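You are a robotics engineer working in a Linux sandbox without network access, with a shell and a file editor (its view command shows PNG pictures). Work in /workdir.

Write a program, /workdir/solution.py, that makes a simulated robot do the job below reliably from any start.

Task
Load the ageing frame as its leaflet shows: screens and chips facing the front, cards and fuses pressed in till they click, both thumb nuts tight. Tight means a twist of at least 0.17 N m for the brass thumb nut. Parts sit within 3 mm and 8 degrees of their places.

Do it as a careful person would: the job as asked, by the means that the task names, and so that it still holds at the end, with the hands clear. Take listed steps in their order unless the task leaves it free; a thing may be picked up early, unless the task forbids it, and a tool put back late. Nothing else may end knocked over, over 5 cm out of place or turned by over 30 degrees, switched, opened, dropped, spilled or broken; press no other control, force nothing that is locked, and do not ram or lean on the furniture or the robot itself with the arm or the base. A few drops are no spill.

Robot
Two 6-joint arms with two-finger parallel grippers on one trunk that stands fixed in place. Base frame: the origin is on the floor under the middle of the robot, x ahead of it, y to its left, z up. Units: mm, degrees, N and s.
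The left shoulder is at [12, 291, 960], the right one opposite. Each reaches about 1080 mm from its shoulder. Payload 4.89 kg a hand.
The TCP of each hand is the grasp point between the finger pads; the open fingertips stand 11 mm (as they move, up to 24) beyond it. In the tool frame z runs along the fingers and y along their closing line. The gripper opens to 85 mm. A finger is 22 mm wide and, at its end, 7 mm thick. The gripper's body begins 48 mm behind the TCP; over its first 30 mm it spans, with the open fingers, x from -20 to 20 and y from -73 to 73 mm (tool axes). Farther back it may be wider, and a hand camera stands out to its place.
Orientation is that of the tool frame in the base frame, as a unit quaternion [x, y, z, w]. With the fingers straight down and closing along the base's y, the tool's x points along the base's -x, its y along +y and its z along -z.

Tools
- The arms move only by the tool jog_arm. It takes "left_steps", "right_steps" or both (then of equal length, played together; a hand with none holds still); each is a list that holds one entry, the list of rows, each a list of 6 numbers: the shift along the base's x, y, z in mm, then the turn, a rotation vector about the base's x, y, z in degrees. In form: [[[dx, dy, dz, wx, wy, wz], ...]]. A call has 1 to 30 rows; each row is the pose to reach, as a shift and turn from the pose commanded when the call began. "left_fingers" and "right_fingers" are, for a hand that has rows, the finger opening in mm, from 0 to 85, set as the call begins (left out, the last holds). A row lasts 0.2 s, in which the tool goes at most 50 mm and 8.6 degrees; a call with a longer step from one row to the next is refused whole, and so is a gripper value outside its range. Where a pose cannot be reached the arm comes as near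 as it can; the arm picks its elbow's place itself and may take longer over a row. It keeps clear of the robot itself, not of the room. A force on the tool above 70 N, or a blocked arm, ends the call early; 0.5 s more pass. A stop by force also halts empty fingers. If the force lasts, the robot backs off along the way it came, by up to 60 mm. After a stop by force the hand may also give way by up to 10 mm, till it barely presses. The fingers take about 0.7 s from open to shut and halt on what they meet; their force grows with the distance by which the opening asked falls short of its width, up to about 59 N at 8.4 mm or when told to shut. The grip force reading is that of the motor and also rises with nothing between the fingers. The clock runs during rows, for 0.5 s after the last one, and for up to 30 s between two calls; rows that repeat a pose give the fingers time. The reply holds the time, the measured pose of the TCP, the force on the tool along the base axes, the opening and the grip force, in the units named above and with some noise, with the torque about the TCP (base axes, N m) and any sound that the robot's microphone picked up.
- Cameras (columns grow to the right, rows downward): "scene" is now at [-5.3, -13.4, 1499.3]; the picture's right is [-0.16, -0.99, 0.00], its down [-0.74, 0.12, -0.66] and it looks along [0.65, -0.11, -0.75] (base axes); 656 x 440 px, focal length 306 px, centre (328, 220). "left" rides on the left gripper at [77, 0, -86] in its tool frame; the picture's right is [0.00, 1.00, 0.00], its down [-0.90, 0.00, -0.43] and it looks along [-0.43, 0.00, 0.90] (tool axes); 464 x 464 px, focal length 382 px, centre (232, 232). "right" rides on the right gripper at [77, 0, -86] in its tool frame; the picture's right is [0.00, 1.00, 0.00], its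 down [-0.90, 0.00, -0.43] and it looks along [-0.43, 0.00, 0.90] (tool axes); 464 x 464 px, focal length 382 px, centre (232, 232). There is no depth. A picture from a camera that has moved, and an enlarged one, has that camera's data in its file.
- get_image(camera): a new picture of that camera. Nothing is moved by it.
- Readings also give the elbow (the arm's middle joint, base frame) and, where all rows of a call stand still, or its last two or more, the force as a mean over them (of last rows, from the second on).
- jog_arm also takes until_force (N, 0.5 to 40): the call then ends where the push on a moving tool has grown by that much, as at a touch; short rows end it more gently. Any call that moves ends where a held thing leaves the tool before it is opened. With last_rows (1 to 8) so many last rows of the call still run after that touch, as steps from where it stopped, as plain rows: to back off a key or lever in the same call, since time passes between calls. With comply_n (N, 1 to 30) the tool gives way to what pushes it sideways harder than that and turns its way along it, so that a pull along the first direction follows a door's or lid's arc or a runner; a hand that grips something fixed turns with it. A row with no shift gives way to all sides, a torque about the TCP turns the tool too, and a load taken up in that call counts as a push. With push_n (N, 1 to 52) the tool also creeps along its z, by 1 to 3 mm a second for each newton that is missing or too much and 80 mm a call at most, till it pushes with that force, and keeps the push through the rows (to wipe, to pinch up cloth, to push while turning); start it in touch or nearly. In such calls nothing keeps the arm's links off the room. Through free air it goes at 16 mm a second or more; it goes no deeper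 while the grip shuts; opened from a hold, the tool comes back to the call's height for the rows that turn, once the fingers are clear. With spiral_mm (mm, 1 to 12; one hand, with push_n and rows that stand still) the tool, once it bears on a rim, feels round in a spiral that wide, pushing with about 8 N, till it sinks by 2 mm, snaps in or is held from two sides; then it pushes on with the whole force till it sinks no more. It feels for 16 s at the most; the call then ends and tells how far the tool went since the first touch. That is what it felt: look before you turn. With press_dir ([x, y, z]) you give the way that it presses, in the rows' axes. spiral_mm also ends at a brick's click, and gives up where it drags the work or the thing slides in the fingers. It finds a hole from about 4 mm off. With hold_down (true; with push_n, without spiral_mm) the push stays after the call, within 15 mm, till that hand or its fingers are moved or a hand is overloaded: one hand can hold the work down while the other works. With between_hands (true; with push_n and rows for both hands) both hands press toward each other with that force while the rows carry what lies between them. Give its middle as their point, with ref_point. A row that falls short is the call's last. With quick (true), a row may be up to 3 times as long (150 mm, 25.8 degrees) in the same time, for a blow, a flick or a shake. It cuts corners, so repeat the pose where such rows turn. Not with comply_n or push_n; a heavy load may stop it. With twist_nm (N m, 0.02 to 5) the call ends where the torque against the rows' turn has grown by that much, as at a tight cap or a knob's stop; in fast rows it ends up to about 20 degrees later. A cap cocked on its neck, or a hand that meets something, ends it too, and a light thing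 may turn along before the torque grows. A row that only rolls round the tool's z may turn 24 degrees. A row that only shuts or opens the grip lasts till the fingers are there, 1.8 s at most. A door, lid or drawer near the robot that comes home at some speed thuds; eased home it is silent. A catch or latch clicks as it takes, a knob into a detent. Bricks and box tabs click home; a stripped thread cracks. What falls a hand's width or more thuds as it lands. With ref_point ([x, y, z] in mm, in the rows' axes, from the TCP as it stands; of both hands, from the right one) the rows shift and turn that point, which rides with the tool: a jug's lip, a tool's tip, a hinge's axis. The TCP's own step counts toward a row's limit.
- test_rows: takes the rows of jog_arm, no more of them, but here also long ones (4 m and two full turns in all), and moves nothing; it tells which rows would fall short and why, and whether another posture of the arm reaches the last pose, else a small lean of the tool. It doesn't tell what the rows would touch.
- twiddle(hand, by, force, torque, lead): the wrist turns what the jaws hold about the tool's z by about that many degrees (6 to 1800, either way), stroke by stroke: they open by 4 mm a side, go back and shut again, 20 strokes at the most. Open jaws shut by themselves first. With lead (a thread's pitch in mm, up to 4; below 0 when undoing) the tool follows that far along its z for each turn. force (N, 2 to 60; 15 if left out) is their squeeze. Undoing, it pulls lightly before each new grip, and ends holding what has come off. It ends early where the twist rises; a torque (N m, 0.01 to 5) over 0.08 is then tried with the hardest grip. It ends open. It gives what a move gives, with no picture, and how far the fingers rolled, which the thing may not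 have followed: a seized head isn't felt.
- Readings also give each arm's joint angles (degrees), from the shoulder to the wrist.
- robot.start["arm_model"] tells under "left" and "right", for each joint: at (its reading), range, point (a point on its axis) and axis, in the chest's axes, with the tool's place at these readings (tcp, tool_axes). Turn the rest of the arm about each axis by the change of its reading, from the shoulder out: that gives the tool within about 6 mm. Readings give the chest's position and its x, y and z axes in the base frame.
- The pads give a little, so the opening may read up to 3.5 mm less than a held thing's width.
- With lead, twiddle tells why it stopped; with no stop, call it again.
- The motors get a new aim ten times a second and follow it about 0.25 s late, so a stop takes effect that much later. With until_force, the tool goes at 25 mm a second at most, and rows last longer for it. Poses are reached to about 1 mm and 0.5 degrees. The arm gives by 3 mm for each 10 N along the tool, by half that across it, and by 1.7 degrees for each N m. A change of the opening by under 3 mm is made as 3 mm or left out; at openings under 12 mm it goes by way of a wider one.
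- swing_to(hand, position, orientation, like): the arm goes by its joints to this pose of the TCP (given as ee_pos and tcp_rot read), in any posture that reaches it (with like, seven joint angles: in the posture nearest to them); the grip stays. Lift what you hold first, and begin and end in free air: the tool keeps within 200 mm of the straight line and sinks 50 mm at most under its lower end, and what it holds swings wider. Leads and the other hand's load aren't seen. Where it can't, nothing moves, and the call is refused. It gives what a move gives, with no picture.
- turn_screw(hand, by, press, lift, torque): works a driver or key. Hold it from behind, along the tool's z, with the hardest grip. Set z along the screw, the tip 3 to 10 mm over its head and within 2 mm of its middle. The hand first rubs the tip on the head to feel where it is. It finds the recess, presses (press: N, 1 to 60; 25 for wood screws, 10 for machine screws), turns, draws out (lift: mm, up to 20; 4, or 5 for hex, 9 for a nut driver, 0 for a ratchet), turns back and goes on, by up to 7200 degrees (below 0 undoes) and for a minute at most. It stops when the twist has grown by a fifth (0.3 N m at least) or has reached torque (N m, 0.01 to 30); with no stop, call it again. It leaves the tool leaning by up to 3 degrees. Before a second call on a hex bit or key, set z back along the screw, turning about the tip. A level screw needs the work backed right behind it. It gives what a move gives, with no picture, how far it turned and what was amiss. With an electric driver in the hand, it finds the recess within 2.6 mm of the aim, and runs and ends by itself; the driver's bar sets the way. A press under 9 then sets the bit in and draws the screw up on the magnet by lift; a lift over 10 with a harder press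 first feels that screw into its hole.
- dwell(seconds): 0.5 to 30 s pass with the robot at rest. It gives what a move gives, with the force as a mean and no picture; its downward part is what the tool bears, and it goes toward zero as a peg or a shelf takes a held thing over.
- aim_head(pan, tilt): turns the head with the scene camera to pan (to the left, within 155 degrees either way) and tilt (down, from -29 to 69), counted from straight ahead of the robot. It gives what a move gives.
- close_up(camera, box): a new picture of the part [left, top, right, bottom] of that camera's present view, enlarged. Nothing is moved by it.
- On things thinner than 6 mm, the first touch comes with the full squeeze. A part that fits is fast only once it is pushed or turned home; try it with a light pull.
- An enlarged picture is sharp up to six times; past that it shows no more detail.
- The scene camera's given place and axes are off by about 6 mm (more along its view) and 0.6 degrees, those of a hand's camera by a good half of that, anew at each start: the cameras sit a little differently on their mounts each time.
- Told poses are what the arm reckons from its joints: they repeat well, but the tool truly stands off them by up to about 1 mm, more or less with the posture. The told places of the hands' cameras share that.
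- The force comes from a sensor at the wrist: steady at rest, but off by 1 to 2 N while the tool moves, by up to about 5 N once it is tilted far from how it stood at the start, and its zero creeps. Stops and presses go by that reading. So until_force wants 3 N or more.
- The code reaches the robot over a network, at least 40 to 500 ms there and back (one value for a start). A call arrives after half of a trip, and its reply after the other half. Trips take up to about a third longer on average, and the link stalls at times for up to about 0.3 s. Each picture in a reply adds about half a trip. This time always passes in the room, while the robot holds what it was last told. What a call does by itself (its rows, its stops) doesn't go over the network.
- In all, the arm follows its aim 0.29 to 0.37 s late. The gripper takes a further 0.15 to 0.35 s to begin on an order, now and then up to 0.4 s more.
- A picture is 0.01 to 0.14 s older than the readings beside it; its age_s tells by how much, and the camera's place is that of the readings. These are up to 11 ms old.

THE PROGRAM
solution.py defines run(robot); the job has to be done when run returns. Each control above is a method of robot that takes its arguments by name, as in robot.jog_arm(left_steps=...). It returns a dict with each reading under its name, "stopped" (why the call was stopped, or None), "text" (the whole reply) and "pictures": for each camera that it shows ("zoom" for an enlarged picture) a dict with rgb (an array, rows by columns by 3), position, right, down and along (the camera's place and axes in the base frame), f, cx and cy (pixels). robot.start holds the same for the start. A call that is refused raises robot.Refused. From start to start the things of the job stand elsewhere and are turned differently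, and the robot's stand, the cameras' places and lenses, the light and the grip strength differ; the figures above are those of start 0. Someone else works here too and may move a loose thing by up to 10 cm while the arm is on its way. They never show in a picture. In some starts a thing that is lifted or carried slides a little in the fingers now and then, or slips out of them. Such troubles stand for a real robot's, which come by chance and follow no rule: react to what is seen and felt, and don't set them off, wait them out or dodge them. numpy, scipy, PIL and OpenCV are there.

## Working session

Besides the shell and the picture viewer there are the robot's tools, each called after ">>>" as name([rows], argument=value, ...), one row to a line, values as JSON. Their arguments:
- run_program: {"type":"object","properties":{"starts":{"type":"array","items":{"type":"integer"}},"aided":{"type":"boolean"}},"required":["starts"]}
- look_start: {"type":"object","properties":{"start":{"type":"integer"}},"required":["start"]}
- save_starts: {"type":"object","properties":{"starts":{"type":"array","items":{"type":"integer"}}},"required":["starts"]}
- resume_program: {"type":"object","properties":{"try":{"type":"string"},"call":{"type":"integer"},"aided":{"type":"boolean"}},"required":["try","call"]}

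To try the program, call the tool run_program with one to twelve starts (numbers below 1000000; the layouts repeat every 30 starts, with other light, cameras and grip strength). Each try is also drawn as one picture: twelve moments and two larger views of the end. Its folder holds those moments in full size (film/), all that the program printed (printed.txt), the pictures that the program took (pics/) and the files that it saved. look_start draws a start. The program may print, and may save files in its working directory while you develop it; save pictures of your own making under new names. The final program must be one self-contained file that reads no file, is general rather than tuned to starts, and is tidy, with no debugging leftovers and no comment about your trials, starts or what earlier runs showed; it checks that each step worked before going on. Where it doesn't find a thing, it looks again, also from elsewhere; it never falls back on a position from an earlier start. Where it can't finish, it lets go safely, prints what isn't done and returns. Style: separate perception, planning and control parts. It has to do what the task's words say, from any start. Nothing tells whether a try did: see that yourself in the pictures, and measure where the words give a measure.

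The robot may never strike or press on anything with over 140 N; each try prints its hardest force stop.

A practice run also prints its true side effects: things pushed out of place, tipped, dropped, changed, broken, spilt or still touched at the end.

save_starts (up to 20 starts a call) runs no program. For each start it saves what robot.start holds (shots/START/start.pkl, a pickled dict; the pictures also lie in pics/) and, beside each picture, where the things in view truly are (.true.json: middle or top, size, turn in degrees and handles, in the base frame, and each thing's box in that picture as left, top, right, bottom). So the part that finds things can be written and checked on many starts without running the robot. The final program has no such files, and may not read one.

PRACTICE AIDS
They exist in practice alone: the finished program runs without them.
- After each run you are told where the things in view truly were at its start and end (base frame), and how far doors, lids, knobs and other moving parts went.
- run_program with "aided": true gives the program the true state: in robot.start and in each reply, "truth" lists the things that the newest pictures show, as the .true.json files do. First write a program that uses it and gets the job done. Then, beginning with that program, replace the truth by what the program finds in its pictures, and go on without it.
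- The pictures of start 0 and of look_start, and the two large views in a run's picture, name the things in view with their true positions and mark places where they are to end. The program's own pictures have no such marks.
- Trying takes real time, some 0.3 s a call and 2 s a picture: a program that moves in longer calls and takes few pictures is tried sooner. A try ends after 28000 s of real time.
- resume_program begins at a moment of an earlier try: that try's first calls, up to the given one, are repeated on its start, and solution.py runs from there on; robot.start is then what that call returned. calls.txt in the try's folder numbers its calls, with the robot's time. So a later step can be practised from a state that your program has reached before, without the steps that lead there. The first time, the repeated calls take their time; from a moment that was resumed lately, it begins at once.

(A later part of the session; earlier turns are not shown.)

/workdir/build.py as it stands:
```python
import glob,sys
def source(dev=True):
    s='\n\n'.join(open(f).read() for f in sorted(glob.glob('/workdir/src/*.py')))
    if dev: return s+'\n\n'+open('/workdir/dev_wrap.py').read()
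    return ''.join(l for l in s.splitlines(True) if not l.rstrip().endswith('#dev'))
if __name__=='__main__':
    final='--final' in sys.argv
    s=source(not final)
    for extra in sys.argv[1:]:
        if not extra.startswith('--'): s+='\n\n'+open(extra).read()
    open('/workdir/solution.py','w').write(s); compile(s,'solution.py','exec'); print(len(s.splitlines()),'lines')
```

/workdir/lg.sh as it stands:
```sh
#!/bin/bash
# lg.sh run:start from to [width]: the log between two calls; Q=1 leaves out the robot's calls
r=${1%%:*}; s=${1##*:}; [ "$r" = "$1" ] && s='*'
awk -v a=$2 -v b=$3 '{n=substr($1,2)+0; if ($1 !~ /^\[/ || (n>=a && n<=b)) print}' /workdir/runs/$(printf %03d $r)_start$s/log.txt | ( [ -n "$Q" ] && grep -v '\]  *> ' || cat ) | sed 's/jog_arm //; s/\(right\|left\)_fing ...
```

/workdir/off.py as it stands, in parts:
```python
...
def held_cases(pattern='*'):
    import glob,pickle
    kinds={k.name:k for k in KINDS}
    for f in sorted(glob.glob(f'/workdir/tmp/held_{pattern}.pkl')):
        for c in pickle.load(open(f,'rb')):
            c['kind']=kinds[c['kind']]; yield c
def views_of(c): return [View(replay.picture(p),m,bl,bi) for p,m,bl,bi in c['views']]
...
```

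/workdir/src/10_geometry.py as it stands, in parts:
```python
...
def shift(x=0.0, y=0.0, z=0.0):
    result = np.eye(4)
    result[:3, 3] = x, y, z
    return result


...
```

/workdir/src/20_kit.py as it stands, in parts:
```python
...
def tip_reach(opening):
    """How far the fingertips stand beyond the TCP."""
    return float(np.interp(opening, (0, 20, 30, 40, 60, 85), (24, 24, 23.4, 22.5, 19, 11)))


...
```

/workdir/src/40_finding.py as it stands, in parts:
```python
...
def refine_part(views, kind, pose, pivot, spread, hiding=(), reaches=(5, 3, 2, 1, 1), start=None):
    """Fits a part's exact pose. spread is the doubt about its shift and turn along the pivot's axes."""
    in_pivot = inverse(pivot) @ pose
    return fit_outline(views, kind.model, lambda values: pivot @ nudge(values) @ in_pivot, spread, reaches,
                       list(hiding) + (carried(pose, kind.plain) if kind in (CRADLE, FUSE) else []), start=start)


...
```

```bash
cd /workdir && grep 'feel top\|calibrated' runs/019*/log.txt | cut -c1-220; ./lg.sh 19:13 14 22 200; cat > tmp/t10.py <<'E'
exec(open('/workdir/off.py').read())
import time
C=list(held_cases('19_21'))
c=[c for c in C if c['n']==104][0]; V=views_of(c); k=c['kind']
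pivot,pose=c['tool']@shift(z=tip_reach(c['width'])-5),c['tool']@c['held']
t=time.time()
for x,z,sw in itertools.product((0,6,-6),(0,6,-4),(0,12,-12)):
    f=refine_part(V,k,pose,pivot,(3,.7,3,.7,5,.7),c['hiding'],start=np.array([x,0,z,0,sw,0.]))
    print(x,z,sw,f.values,round(f.support,2),f.count,(f.pose-pose)[:3,3])
print(time.time()-t)
E
python3 tmp/t10.py
```

```text
runs/019_start1/log.txt:[16 31s] calibrated right [ 719.7  -150.6   768.66] -45.07 [-0.34 -0.79  0.66 -0.07  1.63 -1.1   3.81 -0.14 -0.07  0.26] 0.96
runs/019_start1/log.txt:[21 48s] feel top True -0.56
runs/019_start1/log.txt:[22 50s] calibrated right [ 719.71 -150.56  768.12] -45.08 [-0.03  0.04  0.02 -0.    1.39 -1.2   4.26 -0.12  0.01  0.3 ] 0.96
runs/019_start10/log.txt:[16 29s] calibrated right [ 719.56 -149.8   768.71] -45.02 [ 0.48 -0.56  0.71 -0.02 -0.83 -2.23  1.55 -0.2  -0.04 -0.09] 0.95
runs/019_start10/log.txt:[21 45s] feel top True -0.91
runs/019_start10/log.txt:[22 47s] calibrated right [ 719.59 -149.74  767.83] -45.03 [-0.02  0.06  0.03 -0.01 -1.1  -2.39  2.22 -0.17  0.05 -0.04] 0.95
runs/019_start13/log.txt:[16 30s] calibrated right [ 719.49 -150.68  769.6 ] -45.00 [-0.13 -1.05  1.6  -0.   -1.69 -3.66  2.11  0.02  0.27  0.16] 0.96
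runs/019_start13/log.txt:[21 47s] feel top True -0.70
runs/019_start13/log.txt:[22 49s] calibrated right [ 719.53 -150.66  768.92] -45.00 [ 0.02  0.04  0.02  0.01 -1.76 -3.83  2.67  0.04  0.3   0.17] 0.96
runs/019_start13/log.txt:[418 1084s] calibrated left [ 720.12 -150.37  769.09] -45.02 [ 0.21  0.62  0.17 -0.02  2.26 -0.13 -0.32 -0.09 -0.01 -0.57] 0.97
runs/019_start21/log.txt:[16 29s] calibrated right [ 789.9  -149.98  768.67] -44.95 [-0.48  0.44  0.67  0.05  0.21 -1.07  3.16 -0.42 -0.12  0.07] 0.95
runs/019_start21/log.txt:[21 46s] feel top True -0.67
runs/019_start21/log.txt:[22 47s] calibrated right [ 789.89 -149.92  768.02] -44.96 [-0.05  0.04  0.02 -0.01 -0.05 -1.26  3.67 -0.41 -0.03  0.12] 0.95
[15 30s] > r 9 {f:85} [ 821.5 -183.9 862.4] F [-0.2 0.3 0.5] M [-0.04 -0.02 0.01] w 85.20 g 0.10 
[16 30s] calibrated right [ 719.49 -150.68 769.6 ] -45 [-0.13 -1.05 1.6 -0. -1.69 -3.66 2.11 0.02 0.27 0.16] 0.96
[17 39s] > r 28 {f:0} [ 687.8 -182.6 833.7] F [0.2 0.5 0.7] M [-0.07 0.03 0. ] w 0 g 37.30 
[18 40s] > r 1 {f:0} [ 687.8 -182.6 833.6] F [0.3 0.1 0.7] M [-0.02 0.04 0.01] w 0 g 37.10 
[19 43s] > r 9 {until_force:4} [ 687.4 -182.5 799.7] F [ 0.7 -0.1 0.5] M [0.02 0.09 0.01] w 0 g 37.40 
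[20 45s] > r 11 {until_force:4} [ 687.4 -182.4 792.9] F [0.1 0.1 0.9] M [-0.02 0.01 0.02] w 0 g 37.20 stopped in row 10 (right hand): touch
[21 47s] > r 4 {push_n:6, } [ 687.8 -182.3 792.9] F [-1.3 -0.1 5. ] M [-0.08 0.01 0.01] w 0 g 37.30 
[21 47s] feel top True -0.70
[22 49s] > r 5 {} [ 687.6 -182.2 820.8] F [0.2 0.1 0.1] M [-0.01 0.03 -0.03] w 0 g 37.40 
[22 49s] calibrated right [ 719.53 -150.66 768.92] -45 [ 0.02 0.04 0.02 0.01 -1.76 -3.83 2.67 0.04 0.3 0.17] 0.96
0 0 0 [ 1.88 -0.11 -2.13  0.3  -0.82  0.27] 0.86 95 [ 0.6  -0.11  2.67]
0 0 12 [ 1.88 -0.11 -2.13  0.3  -0.82  0.27] 0.86 95 [ 0.6  -0.11  2.67]
0 0 -12 [ 1.88 -0.11 -2.13  0.3  -0.82  0.27] 0.86 95 [ 0.6  -0.11  2.67]
0 6 0 [ 1.88 -0.11 -2.13  0.3  -0.82  0.27] 0.86 95 [ 0.6  -0.11  2.67]
0 6 12 [ 1.88 -0.11 -2.13  0.3  -0.82  0.27] 0.86 95 [ 0.6  -0.11  2.67]
0 6 -12 [ 1.88 -0.11 -2.13  0.3  -0.82  0.27] 0.86 95 [ 0.6  -0.11  2.67]
0 -4 0 [ 1.88 -0.11 -2.13  0.3  -0.82  0.27] 0.86 95 [ 0.6  -0.11  2.67]
0 -4 12 [ 1.88 -0.11 -2.13  0.3  -0.83  0.27] 0.86 95 [ 0.6  -0.11  2.67]
0 -4 -12 [ 1.88 -0.11 -2.13  0.3  -0.82  0.27] 0.86 95 [ 0.6  -0.11  2.67]
6 0 0 [ 1.88 -0.11 -2.13  0.3  -0.83  0.27] 0.86 95 [ 0.6  -0.11  2.67]
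6 0 12 [ 1.88 -0.11 -2.13  0.3  -0.82  0.27] 0.86 95 [ 0.6  -0.11  2.67]
6 0 -12 [ 1.88 -0.11 -2.13  0.3  -0.83  0.27] 0.86 95 [ 0.6  -0.11  2.67]
6 6 0 [ 1.88 -0.11 -2.13  0.3  -0.82  0.27] 0.86 95 [ 0.6  -0.11  2.67]
6 6 12 [ 1.88 -0.11 -2.13  0.3  -0.82  0.27] 0.86 95 [ 0.6  -0.11  2.67]
6 6 -12 [ 1.88 -0.11 -2.13  0.3  -0.83  0.27] 0.86 95 [ 0.6  -0.11  2.67]
6 -4 0 [ 1.88 -0.11 -2.13  0.3  -0.83  0.27] 0.86 95 [ 0.6  -0.11  2.67]
6 -4 12 [ 1.88 -0.11 -2.13  0.3  -0.82  0.27] 0.86 95 [ 0.6  -0.11  2.67]
6 -4 -12 [ 1.88 -0.11 -2.13  0.3  -0.83  0.27] 0.86 95 [ 0.6  -0.11  2.67]
-6 0 0 [ 1.88 -0.11 -2.13  0.3  -0.83  0.27] 0.86 95 [ 0.6  -0.11  2.67]
-6 0 12 [ 1.89 -0.11 -2.11  0.29 -0.91  0.27] 0.85 94 [ 0.57 -0.1   2.65]
-6 0 -12 [ 1.88 -0.11 -2.13  0.3  -0.85  0.26] 0.86 95 [ 0.59 -0.11  2.67]
-6 6 0 [ 1.89 -0.11 -2.1   0.29 -0.91  0.27] 0.85 94 [ 0.57 -0.1   2.65]
-6 6 12 [ 1.89 -0.11 -2.11  0.29 -0.9   0.27] 0.85 94 [ 0.57 -0.1   2.65]
-6 6 -12 [ 1.88 -0.11 -2.13  0.3  -0.83  0.27] 0.86 95 [ 0.6  -0.11  2.67]
-6 -4 0 [ 1.88 -0.11 -2.13  0.3  -0.82  0.27] 0.86 95 [ 0.6  -0.11  2.67]
-6 -4 12 [ 1.88 -0.11 -2.13  0.3  -0.85  0.26] 0.86 95 [ 0.59 -0.11  2.67]
-6 -4 -12 [ 1.88 -0.11 -2.13  0.3  -0.83  0.27] 0.86 95 [ 0.6  -0.11  2.67]
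1.9966537952423096
```

```bash
cd /workdir && ls && wc -l src/*.py
```

```text
build.py
dev.py
dev_wrap.py
grab.py
lg.sh
lib0.py
m1.py
m2.py
m3.py
m4.py
m5.py
m6.py
off.py
pic.py
pics
replay.py
rsheet.py
runs
sheet.py
shots
solution.py
src
start0
tmp
  164 src/10_geometry.py
  138 src/20_kit.py
  246 src/30_outline.py
  233 src/40_finding.py
  160 src/45_bench.py
   69 src/50_kinematics.py
   73 src/52_grips.py
   40 src/55_routes.py
  125 src/57_planner.py
  128 src/70_control.py
  206 src/74_station.py
  288 src/76_trip.py
   68 src/80_job.py
 1938 total
```

```bash
cd /workdir && cat src/10_geometry.py src/20_kit.py
```

```text
"""Loads the ageing frame as its leaflet shows: cards, fuses, clamp bar, thumb nuts, cradles, displays.

Parts of this file: geometry, the kit's dimensions, perception, planning, control, and the job's steps.
Units are mm, degrees and N. A pose is a 4 x 4 matrix.
"""
import itertools
import re

import cv2
import numpy as np
from scipy import ndimage
from scipy.optimize import least_squares
from scipy.spatial.transform import Rotation

# ======================================================================================================
# Geometry
# ======================================================================================================

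X, Y, Z = np.eye(3)


def turn(rotvec):
    """Pose that turns by a rotation vector."""
    result = np.eye(4)
    result[:3, :3] = Rotation.from_rotvec(np.radians(rotvec)).as_matrix()
    return result


def shift(x=0.0, y=0.0, z=0.0):
    result = np.eye(4)
    result[:3, 3] = x, y, z
    return result


def placed(position, yaw=0.0):
    """Upright pose at a position."""
    return shift(*position) @ turn(Z * yaw)


def nudge(six):
    """Pose from a shift and a rotation vector."""
    return shift(*six[:3]) @ turn(six[3:6])


def inverse(pose):
    result = np.eye(4)
    result[:3, :3] = pose[:3, :3].T
    result[:3, 3] = -pose[:3, :3].T @ pose[:3, 3]
    return result


def carry(pose, points):
    return np.asarray(points, float) @ pose[:3, :3].T + pose[:3, 3]


def rotvec_of(pose):
    return np.degrees(Rotation.from_matrix(pose[:3, :3]).as_rotvec())


def step_between(start, end):
    """Shift and rotation vector, in the base's axes, that lead from one pose to another."""
    return np.r_[end[:3, 3] - start[:3, 3], rotvec_of(end @ inverse(start))]


def stepped(pose, step):
    """The pose after a shift and a turn about its own origin, both in the base's axes."""
    result = turn(step[3:6]) @ pose
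    result[:3, 3] = pose[:3, 3] + step[:3]
    return result


def yaw_of(pose):
    return float(np.degrees(np.arctan2(pose[1, 0], pose[0, 0])))


def tilt_of(pose):
    return float(np.degrees(np.arccos(np.clip(pose[2, 2], -1, 1))))


def wrapped(angle, period=360.0):
    return (angle + period / 2) % period - period / 2


def length(vector):
    return float(np.linalg.norm(vector))


def box(xs, ys, zs):
    return np.array(list(itertools.product(xs, ys, zs)), float)


def block(x, y, size_x, size_y, zs):
    return box((x - size_x / 2, x + size_x / 2), (y - size_y / 2, y + size_y / 2), zs)


def cylinder(x, y, radius, zs, corners=24):
    angles = np.arange(corners) * 2 * np.pi / corners
    return np.array([(x + radius * np.cos(a), y + radius * np.sin(a), z) for z in zs for a in angles])


def chamfered(solid, size):
    """A box with its edges cut off, which stands in for rounded ones."""
    inward = size * np.sign(solid.mean(0) - solid)
    return np.concatenate([solid + inward * (1 - axis) for axis in (X, Y, Z)])


def carried(pose, solids):
    return [carry(pose, solid) for solid in solids]


def strut(start, end, radius):
    """Box round a round link between two points."""
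    along = (end - start) / length(end - start)
    side = np.cross(along, Z if abs(along[2]) < 0.9 else X)
    side /= length(side)
    axes = np.array([along, side, np.cross(along, side)])
    return start + box((-radius, length(end - start) + radius), (-radius, radius), (-radius, radius)) @ axes


def box_frames(solids):
    """Middles, axes and half sizes of boxes that are given by their corners."""
    corners = np.array(solids)
    edges = corners[:, [4, 2, 1]] - corners[:, :1]
    sizes = np.linalg.norm(edges, axis=2)
    return corners.mean(1), edges / sizes[..., None], sizes / 2


def clearance(first, second, enough=30.0):
    """Smallest gap between two sets of boxes, by their separating axes; below 0 where they overlap."""
    if not len(first) or not len(second):
        return enough
    first, second = np.array(first), np.array(second)
    apart = np.maximum(first.min(1)[:, None] - second.max(1), second.min(1) - first.max(1)[:, None])
    a, b = np.nonzero(apart.max(2) < enough)
    if not len(a):
        return enough
    (middle_a, axes_a, half_a), (middle_b, axes_b, half_b) = box_frames(first[a]), box_frames(second[b])
    crossed = np.cross(axes_a[:, :, None], axes_b[:, None]).reshape(-1, 9, 3)
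    sizes = np.linalg.norm(crossed, axis=2, keepdims=True)
    axes = np.concatenate([axes_a, axes_b, np.where(sizes > 0.05, crossed / np.maximum(sizes, 0.05), Z)], 1)
    gaps = np.abs(axes @ (middle_a - middle_b)[..., None])
    for box_axes, half in ((axes_a, half_a), (axes_b, half_b)):
        gaps -= np.abs(axes @ box_axes.transpose(0, 2, 1)) @ half[..., None]
    return float(min(gaps.max(1).min(), enough))


def blocked(eye, points, solids, grown=0.0):
    """Which of the points are hidden from an eye by one of the boxes."""
    hidden = np.zeros(len(points), bool)
    if len(solids):
        rays = points - eye
        just_before = 1 - 1.5 / np.linalg.norm(rays, axis=1)
        for middle, axes, half in zip(*box_frames(solids)):
            origin, heading = axes @ (eye - middle), rays @ axes.T + 1e-9
            first, second = (-half - grown - origin) / heading, (half + grown - origin) / heading
            near, far = np.minimum(first, second).max(1), np.maximum(first, second).min(1)
            hidden |= (near < far) & (near > 0) & (near < just_before)
    return hidden


def filling(solid, counts=(6, 3, 3)):
    """Points spread through a solid's bounds, clear of its faces."""
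    low, high = solid.min(0), solid.max(0)
    return box(*[low[k] + (high[k] - low[k]) * (np.arange(counts[k]) + 1) / (counts[k] + 1) for k in range(3)])
# ======================================================================================================
# The kit and the gripper
# ======================================================================================================
# A part's origin is the middle of its underside as it stands in the frame: x to the right, y to the back.
# The frame's origin is the middle of its top face.

BENCH_HEIGHT = 740.0
FRAME_HEIGHT = 28.0
FRAME_HALF = (146.0, 93.0)
CARD_ROW, FUSE_ROW = 63.3, 23.2
PATTERN_COLUMN = -87.75
CHANNEL_COLUMNS = (-31.8, 12.2, 56.2, 100.2)
SOCKET_HEIGHT = 7.0
STUD_COLUMNS = (-133.0, 133.0)
STUD_SHOULDER, STUD_TOP, THREAD_PITCH = 42.0, 61.0, 1.0
CRADLE_PLACES = ((68.0, -21.0), (-68.0, -21.0), (68.0, -69.0), (-68.0, -69.0))
PEG_OFFSET, PEG_HEIGHT = 54.0, 8.0
CRADLE_SLOT_X, CRADLE_SLOT_FLOOR, CRADLE_TOP = -8.0, 6.0, 16.0
RACK_FLOOR = 4.0

SOCKETS = ([block(PATTERN_COLUMN, CARD_ROW, 59.6, 9.0, (0, SOCKET_HEIGHT))]
           + [block(x, CARD_ROW, 41.4, 9.0, (0, SOCKET_HEIGHT)) for x in CHANNEL_COLUMNS]
           + [block(x, FUSE_ROW, 24.0, 11.5, (0, SOCKET_HEIGHT)) for x in CHANNEL_COLUMNS])
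STUDS = ([block(x, CARD_ROW, 12, 12, (0, STUD_SHOULDER)) for x in STUD_COLUMNS]
         + [block(x, CARD_ROW, 6, 6, (0, STUD_TOP)) for x in STUD_COLUMNS])
PEGS = [block(x + side * PEG_OFFSET, y, 6, 6, (0, PEG_HEIGHT)) for x, y in CRADLE_PLACES for side in (-1, 1)]
FRAME_BODY = block(0, 0, 2 * FRAME_HALF[0], 2 * FRAME_HALF[1], (-FRAME_HEIGHT, 0))

FUSE_HOLDERS = (-51.0, -17.0, 17.0, 51.0)
FUSE_RACK = [block(0, 0, 30, 140, (0, RACK_FLOOR))] + [block(0, y, 26, 13, (0, 11.3)) for y in FUSE_HOLDERS]
LEAFLET_WIDTH, LEAFLET_LEAN = 420.0, 28.0
LEAFLET_SHEET = carry(turn(X * -LEAFLET_LEAN), block(0, 1, LEAFLET_WIDTH, 2, (0, 300)))
LEAFLET = [carry(turn(X * -LEAFLET_LEAN), block(0, 17, LEAFLET_WIDTH + 8, 40, (0, 305))),
           block(0, 100, LEAFLET_WIDTH + 8, 200, (0, 3))]


class Kind:
    """A kind of part.

    coloured holds its solids in the cue's colour, of which the first few (badge) show nothing else;
    plain holds its other solids, and front is a dark patch on its front face.
    """

    def __init__(self, name, cue, count, coloured, plain=(), badge=None, front=None, bulk=None, period=360.0):
        self.name, self.cue, self.count, self.period = name, cue, count, period
        self.coloured, self.plain, self.front = list(coloured), list(plain), front
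        self.badge = self.coloured[:badge]
        self.bulk = bulk or self.coloured + self.plain
        self.spots = np.concatenate([filling(solid) for solid in self.badge])
        self.middle = (self.spots.min(0) + self.spots.max(0)) / 2
        self.height = float(np.concatenate(self.bulk)[:, 2].max())

    def model(self, eye):
        """What an eye at this point of the part's frame can make out, by cue."""
        if self.front is not None and eye[1] < -0.2 * length(eye):
            return {self.cue: self.coloured, "dark": [self.front]}
        return {self.cue: self.coloured}


def card_solids(width):
    return [block(0, 0, width - 0.7, 7.7, (34.1, 44)), block(0, 0, width, 1.9, (0, 34.1))]


PATTERN_CARD = Kind("blue pattern card", "blue", 1, card_solids(52.0), badge=1, period=180.0)
DRIVER_CARD = Kind("green driver card", "green", 4, card_solids(34.0), badge=1, period=180.0)
FUSE_BODY = block(0, 0, 19, 5.2, (6.9, 19.1))
FUSE_BLADES = [block(x, 0, 5.2, 0.8, (0, 6.9)) for x in (-4.6, 4.6)]
FUSE = Kind("fuse", "purple", 4, [chamfered(FUSE_BODY, 0.45)], FUSE_BLADES, bulk=[FUSE_BODY] + FUSE_BLADES,
            period=180.0)
BAR = Kind("clamp bar", "red", 1, [block(0, 0, 286, 16, (0, 8))], period=180.0)
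NUT = Kind("thumb nut", "brass", 2, [cylinder(0, 0, 11.9, (4, 14), 14)], bulk=[block(0, 0, 22, 22, (0, 14))],
           period=360.0 / 14)
CRADLE = Kind("cradle", "brown", 4, [block(0, 0, 122, 20, (0, 5)), box((-46, 30), (-10, 10), (4, CRADLE_TOP))],
              [box((33, 47), (-10, -2.5), (5, 52))])
DISPLAY = Kind("display", "red", 4, [box((-32.8, -20.7), (-1.3, -1.1), (48, 60))],
               [block(0, 0, 65.6, 2.3, (0, 48.5)), box((32.8, 50.5), (-1, 1), (14, 43))],
               front=box((-33, 33), (-1.2, -1.1), (0.7, 48)))
KINDS = (PATTERN_CARD, DRIVER_CARD, FUSE, BAR, NUT, CRADLE, DISPLAY)
CARDS = (PATTERN_CARD, DRIVER_CARD)

# The piece of rack that a card or a display stands in, in the part's frame.
HOLDERS = {PATTERN_CARD: [block(0, 0, 64, 36, (-RACK_FLOOR, 0)), block(0, 0, 60, 9, (0, 8))],
           DRIVER_CARD: [block(0, 0, 64, 36, (-RACK_FLOOR, 0)), block(0, 0, 42, 9, (0, 8))],
           DISPLAY: [block(0, 0, 80, 34, (-RACK_FLOOR, 0)), block(0, 0, 76, 10, (0, 10))]}


class Seat:
    """A part's place in the frame. entry is how far above it the part first meets its socket or pin."""

    def __init__(self, name, kind, place, entry):
        self.name, self.kind, self.place, self.entry = name, kind, shift(*place), entry
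        self.clicks = kind is FUSE or kind in CARDS
        self.thing = None

    def poses(self, frame):
        spins = {FUSE: (0, 180), BAR: (0, 180), NUT: range(0, 360, 45)}.get(self.kind, (0,))
        return [frame @ self.place @ turn(Z * spin) for spin in spins]


def leaflet_steps():
    """The seats, in the leaflet's order."""
    channels = list(enumerate(CHANNEL_COLUMNS, 1))
    places = list(enumerate(CRADLE_PLACES, 1))
    return ([Seat("pattern card", PATTERN_CARD, (PATTERN_COLUMN, CARD_ROW, 0), SOCKET_HEIGHT)]
            + [Seat(f"driver card {k}", DRIVER_CARD, (x, CARD_ROW, 0), SOCKET_HEIGHT) for k, x in channels]
            + [Seat(f"fuse {k}", FUSE, (x, FUSE_ROW, 0.4), SOCKET_HEIGHT - 0.4) for k, x in channels]
            + [Seat("clamp bar", BAR, (0, CARD_ROW, 44.5), 16.0)]
            + [Seat(f"thumb nut {k}", NUT, (x, CARD_ROW, 53.0), 10.0) for k, x in enumerate(STUD_COLUMNS, 1)]
            + [Seat(f"cradle {k}", CRADLE, (x, y, 0), PEG_HEIGHT) for k, (x, y) in places]
            + [Seat(f"display {k}", DISPLAY, (x + CRADLE_SLOT_X, y, CRADLE_SLOT_FLOOR), CRADLE_TOP - CRADLE_SLOT_FLOOR)
               for k, (x, y) in places])


FINGERS_DOWN = turn(Y * 180.0)
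CAMERA_ON_TOOL = shift(77.0, 0, -86.0) @ turn(Y * -25.5) @ turn(Z * 90.0)
WIDE_OPEN = 85.0


def tip_reach(opening):
    """How far the fingertips stand beyond the TCP."""
    return float(np.interp(opening, (0, 20, 30, 40, 60, 85), (24, 24, 23.4, 22.5, 19, 11)))


def finger_solids(opening):
    tip, inner = tip_reach(opening), opening / 2
    return [box((-half, half), (side * (inner + near), side * (inner + far)), (tip - back, tip - front))
            for side in (-1, 1)
            for half, near, far, front, back in ((11, 0, 7.5, 0, 38), (7.5, 7, 14, 5, 40), (14, 0, 31, 38, 56))]


def hand_solids(opening):
    """Boxes round the fingers, their links, the gripper's body, its camera and the wrist, in the tool's frame."""
    tip = tip_reach(opening)
    links = min(opening / 2 + 46, 76)
    return finger_solids(opening) + [
        block(0, 0, 39, 2 * links, (tip - 74, tip - 54)), block(0, 0, 39, 2 * max(links, 66), (-100, tip - 74)),
        block(0, 0, 78, 78, (-200, -82)), block(0, 0, 100, 100, (-300, -200)),
        box((-58, -30), (-20, 20), (-108, -68)), box((36, 102), (-15, 15), (-125, -82))]
```

```bash
cd /workdir && cat src/30_outline.py
```

```text
# ======================================================================================================
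# Perception
# ======================================================================================================

HUES = {"red": (0.0, 11.0), "brown": (21.0, 9.5), "brass": (41.0, 9.0),
        "green": (134.0, 30.0), "blue": (-138.0, 22.0), "purple": (-85.0, 26.0)}
EDGE_STEP = 0.15


def white_balanced(rgb):
    """Scales the colour channels so that the greyish parts of the picture are grey."""
    pixels = rgb[::4, ::4].reshape(-1, 3)
    level, gain = pixels.mean(1), np.ones(3, np.float32)
    for limit in (0.25, 0.12):
        greyish = (np.ptp(pixels * gain, axis=1) < limit * (level + 10)) & (level > 40) & (level < 235)
        if greyish.sum() > 100:
            gain = pixels[greyish].mean() / pixels[greyish].mean(0)
    return rgb * gain


def cue_image(rgb, name):
    """Picture that is high on things of one colour, or on light or dark things."""
    if name in ("light", "dark"):
        return np.log(rgb.mean(2) + 10) * (1 if name == "light" else -1)
    red, green, blue = np.moveaxis(rgb, 2, 0)
    a, b = red - (green + blue) / 2, 0.866 * (green - blue)
    hue, width = HUES[name]
    strength = np.clip((np.hypot(a, b) / (rgb.max(2) + 8) - 0.08) / 0.27, 0, 1)
    return strength * np.exp(-(wrapped(np.degrees(np.arctan2(b, a)) - hue) / width) ** 4)


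def stitched(pictures):
    """One picture from enlarged parts of a camera's view; the first is the top left, the last the bottom right."""
    first, last = pictures[0], pictures[-1]
    size = np.round(np.add(np.shape(last["rgb"])[1::-1], (first["cx"] - last["cx"], first["cy"] - last["cy"])))
    rgb = np.zeros((int(size[1]), int(size[0]), 3), np.uint8)
    for part in pictures:
        grow = first["f"] / part["f"]
        onto = np.array([[grow, 0, first["cx"] - 0.5 - grow * (part["cx"] - 0.5)],
                         [0, grow, first["cy"] - 0.5 - grow * (part["cy"] - 0.5)]])
        left, top = np.maximum(np.round(onto[:, 2]), 0).astype(int)
        rgb[top:, left:] = cv2.warpAffine(np.asarray(part["rgb"], np.uint8), onto, rgb.shape[1::-1],
                                          borderMode=cv2.BORDER_REPLICATE)[top:, left:]
    return dict(first, rgb=rgb)


class View:
    """A picture with its camera: x to the picture's right, y down, z along the line of sight.

    mount and bias correct the camera's told place, in its own axes and in the base's; blind holds boxes
    round the robot, which may be in the way.
    """

    def __init__(self, picture, mount=None, blind=(), bias=None):
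        self.rgb = white_balanced(cv2.GaussianBlur(np.asarray(picture["rgb"], np.float32), (0, 0), 0.8))
        axes = np.column_stack([picture[name] for name in ("right", "down", "along")])
        self.told = np.eye(4)
        self.told[:3, :3] = Rotation.from_matrix(axes).as_matrix()
        self.told[:3, 3] = picture["position"]
        if bias is not None:
            self.told = bias @ self.told
        self.pose = self.told if mount is None else self.told @ mount
        self.f = float(picture["f"])
        self.centre = np.array([picture["cx"], picture["cy"]], float)
        self.size = np.array(self.rgb.shape[1::-1])
        self.blind = list(blind)
        self.cues = {}

    @property
    def eye(self):
        return self.pose[:3, 3]

    def project(self, points, pose=None):
        """Pixel coordinates, with the middle of the first pixel at (0, 0)."""
        pose = self.pose if pose is None else pose
        local = (np.asarray(points, float) - pose[:3, 3]) @ pose[:3, :3]
        return self.centre - 0.5 + self.f * local[..., :2] / np.maximum(local[..., 2:], 1.0)

    def on_plane(self, pixels, height):
        """Where the rays of these pixels meet a level plane."""
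        slopes = (np.asarray(pixels, float) + 0.5 - self.centre) / self.f
        rays = np.concatenate([slopes, np.ones(slopes.shape[:-1] + (1,))], -1) @ self.pose[:3, :3].T
        return self.eye + rays * (height - self.eye[2]) / np.minimum(rays[..., 2:], -1e-3)

    def scale_at(self, point):
        """Pixels per mm at a point."""
        return self.f / max(float((point - self.eye) @ self.pose[:3, 2]), 1.0)

    def shows(self, pixels, margin=2.0):
        return np.all((pixels > margin) & (pixels < self.size - 1 - margin), -1)

    def sees(self, points, hiding=()):
        """Which points lie in the picture with nothing in front of them."""
        return (self.shows(self.project(points), 4.0) & ~blocked(self.eye, points, self.blind, 1.0)
                & ~blocked(self.eye, points, hiding))

    def blind_spots(self, height):
        """Mask of the pixels where the robot hides a level plane."""
        if "blind" not in self.cues:
            columns, rows = np.meshgrid(*(np.arange(2, size, 4) for size in self.size))
            points = self.on_plane(np.column_stack([columns.ravel(), rows.ravel()]), height)
            mask = blocked(self.eye, points, self.blind, 1.0).reshape(rows.shape).astype(np.uint8)
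            self.cues["blind"] = cv2.resize(mask, tuple(self.size), interpolation=cv2.INTER_NEAREST) > 0
        return self.cues["blind"]

    def cue(self, name):
        if name not in self.cues:
            self.cues[name] = cue_image(self.rgb, name).astype(np.float32)
        return self.cues[name]

    def hull(self, solid):
        """Corners of a convex solid's outline, as indices and as pixels."""
        pixels = self.project(solid)
        order = cv2.convexHull(pixels.astype(np.float32), returnPoints=False).ravel()
        return order, pixels[order]

    def silhouette(self, solids):
        mask = np.zeros(self.rgb.shape[:2], np.uint8)
        for solid in solids:
            corners = np.clip(self.hull(solid)[1], -4000, 4000)
            cv2.fillConvexPoly(mask, np.round(corners * 16).astype(np.int32), 1, shift=4)
        return mask > 0


def sample(image, pixels):
    return ndimage.map_coordinates(image, [pixels[..., 1], pixels[..., 0]], order=1, mode="nearest")


def outward_normals(corners):
    sides = np.roll(corners, -1, 0) - corners
    normals = np.column_stack([sides[:, 1], -sides[:, 0]])
    return normals / np.maximum(np.linalg.norm(normals, axis=1, keepdims=True), 1e-9)


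def within(corners, pixels, margin):
    normals = outward_normals(corners)
    return np.all(pixels @ normals.T - np.sum(corners * normals, 1) < margin, 1)


def outline_samples(view, solids, spacing=4.0):
    """Points on the joint outline of convex solids, and the outline's normal at each in the picture."""
    hulls = [view.hull(solid) for solid in solids]
    points, directions = [np.zeros((0, 3))], [np.zeros((0, 2))]
    for k, (order, corners) in enumerate(hulls):
        following, normals = np.roll(np.arange(len(order)), -1), outward_normals(corners)
        spans = np.linalg.norm(corners[following] - corners, axis=1)
        if cv2.contourArea(corners.astype(np.float32)) < spans.sum():
            continue
        counts = np.clip(np.round(spans / spacing), 1, 60).astype(int) * (spans > 1.0)
        side = np.repeat(np.arange(len(order)), counts)
        share = np.concatenate([(np.arange(n) + 0.5) / max(n, 1) for n in counts])[:, None]
        along = (1 - share) * solids[k][order[side]] + share * solids[k][order[following[side]]]
        outside = view.project(along) + 1.5 * normals[side]
        keep = np.ones(len(side), bool)
        for j, (_, other) in enumerate(hulls):
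            if j != k:
                keep &= ~within(other, outside, 0.5)
        points.append(along[keep])
        directions.append(normals[side][keep])
    return np.concatenate(points), np.concatenate(directions)


def steepest_fall(profiles, offsets, weights):
    """Offset and size of the steepest fall in each profile; the offsets lie half a pixel apart."""
    fall = profiles[:, :-4] - profiles[:, 4:]
    best = np.argmax(fall[:, 1:-1] * weights[3:-3], 1) + 1
    rows = np.arange(len(best))
    before, peak, after = fall[rows, best - 1], fall[rows, best], fall[rows, best + 1]
    fraction = np.clip(0.5 * (before - after) / np.minimum(before - 2 * peak + after, -1e-6), -1, 1)
    return offsets[2:-2][best] + 0.5 * fraction, peak


def find_edges(view, cue, pixels, normals, reach):
    """Looks along each normal for the place where the cue falls. Gives its offset and whether it is clear."""
    across = normals[:, None, ::-1] * (1, -1)

    def profiles(image, middles, offsets):
        lines = middles[:, None] + offsets[None, :, None] * normals[:, None]
        return sum(sample(image, lines + k * across) for k in (-1.2, 0.0, 1.2)) / 3

    offsets = np.arange(-reach - 2.0, reach + 2.01, 0.5)
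    rough, fall = steepest_fall(profiles(view.cue(cue), pixels, offsets), offsets,
                                np.exp(-0.5 * (offsets / (reach + 1.0)) ** 2))
    offsets = np.arange(-3.5, 3.51, 0.5)
    colours = np.stack([profiles(view.rgb[..., c], pixels + rough[:, None] * normals, offsets)
                        for c in range(3)], -1)
    contrast = colours[:, :4].mean(1) - colours[:, -4:].mean(1)
    fine, _ = steepest_fall(np.einsum("nkc,nc->nk", colours, contrast), offsets, np.ones(len(offsets)))
    return rough + fine, fall > EDGE_STEP


class Fit:
    """Result of an outline fit: its values and pose, the share of the outline that was found, and how much was."""

    def __init__(self, values, pose, support=0.0, count=0):
        self.values, self.pose, self.support, self.count = values, pose, support, count


def fit_outline(views, model, pose_at, spread, reaches, hiding=(), camera=None, start=None):
    """Moves a model till its outline lies on the edges in the pictures.

    model(eye) gives the convex solids to look for, by cue, from an eye in the model's own frame.
    pose_at(values) gives its pose, and camera(values, view) that of a camera which depends on the values too.
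    spread is how far each value may lie from 0; reaches are the search ranges in mm, one for each round.
    """
    spread = np.asarray(spread, float)
    values, fit = np.zeros(len(spread)) if start is None else start, None
    for reach in reaches:
        pose, marks, sought = pose_at(values), [], 0
        for view in views:
            if camera:
                view.pose = camera(values, view)
            for cue, solids in model(carry(inverse(pose), view.eye)).items():
                points, normals = outline_samples(view, carried(pose, solids))
                seen = view.sees(points, hiding)
                if not seen.any():
                    continue
                points, normals = points[seen], normals[seen]
                pixels, scale = view.project(points), view.scale_at(points.mean(0))
                offsets, clear = find_edges(view, cue, pixels, normals, max(reach * scale, 2.0))
                targets = np.sum(pixels * normals, 1) + offsets
                marks.append((view, carry(inverse(pose), points[clear]), normals[clear], targets[clear], scale))
                sought += len(points)
        if sum(len(mark[1]) for mark in marks) < 10:
            return Fit(values, pose, 0.0, sought)

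        def misses(trial):
            moved = pose_at(trial)
            return np.concatenate([
                (np.sum(view.project(carry(moved, own), camera(trial, view) if camera else None) * normals, 1)
                 - targets) / scale for view, own, normals, targets, scale in marks])

        tolerance = max(0.25 * reach, 0.2)
        miss = misses(values)
        slopes = np.column_stack([(misses(values + 0.01 * unit) - miss) / 0.01 for unit in np.eye(len(values))])
        for _ in range(4):
            weights = 1 / (1 + (miss / tolerance) ** 2) / (4 * tolerance) ** 2
            values = values - np.linalg.solve(slopes.T @ (slopes * weights[:, None]) + np.diag(spread ** -2.0),
                                              slopes.T @ (weights * miss) + values / spread ** 2)
            miss = misses(values)
        fit = Fit(values, pose_at(values), float(np.sum(np.abs(miss) < 0.7)) / sought, sought)
        fit.misfit = float(np.mean(np.minimum(np.abs(miss), 0.5)))  #dev
    if camera:
        for view in views:
            view.pose = camera(values, view)
    return fit
```

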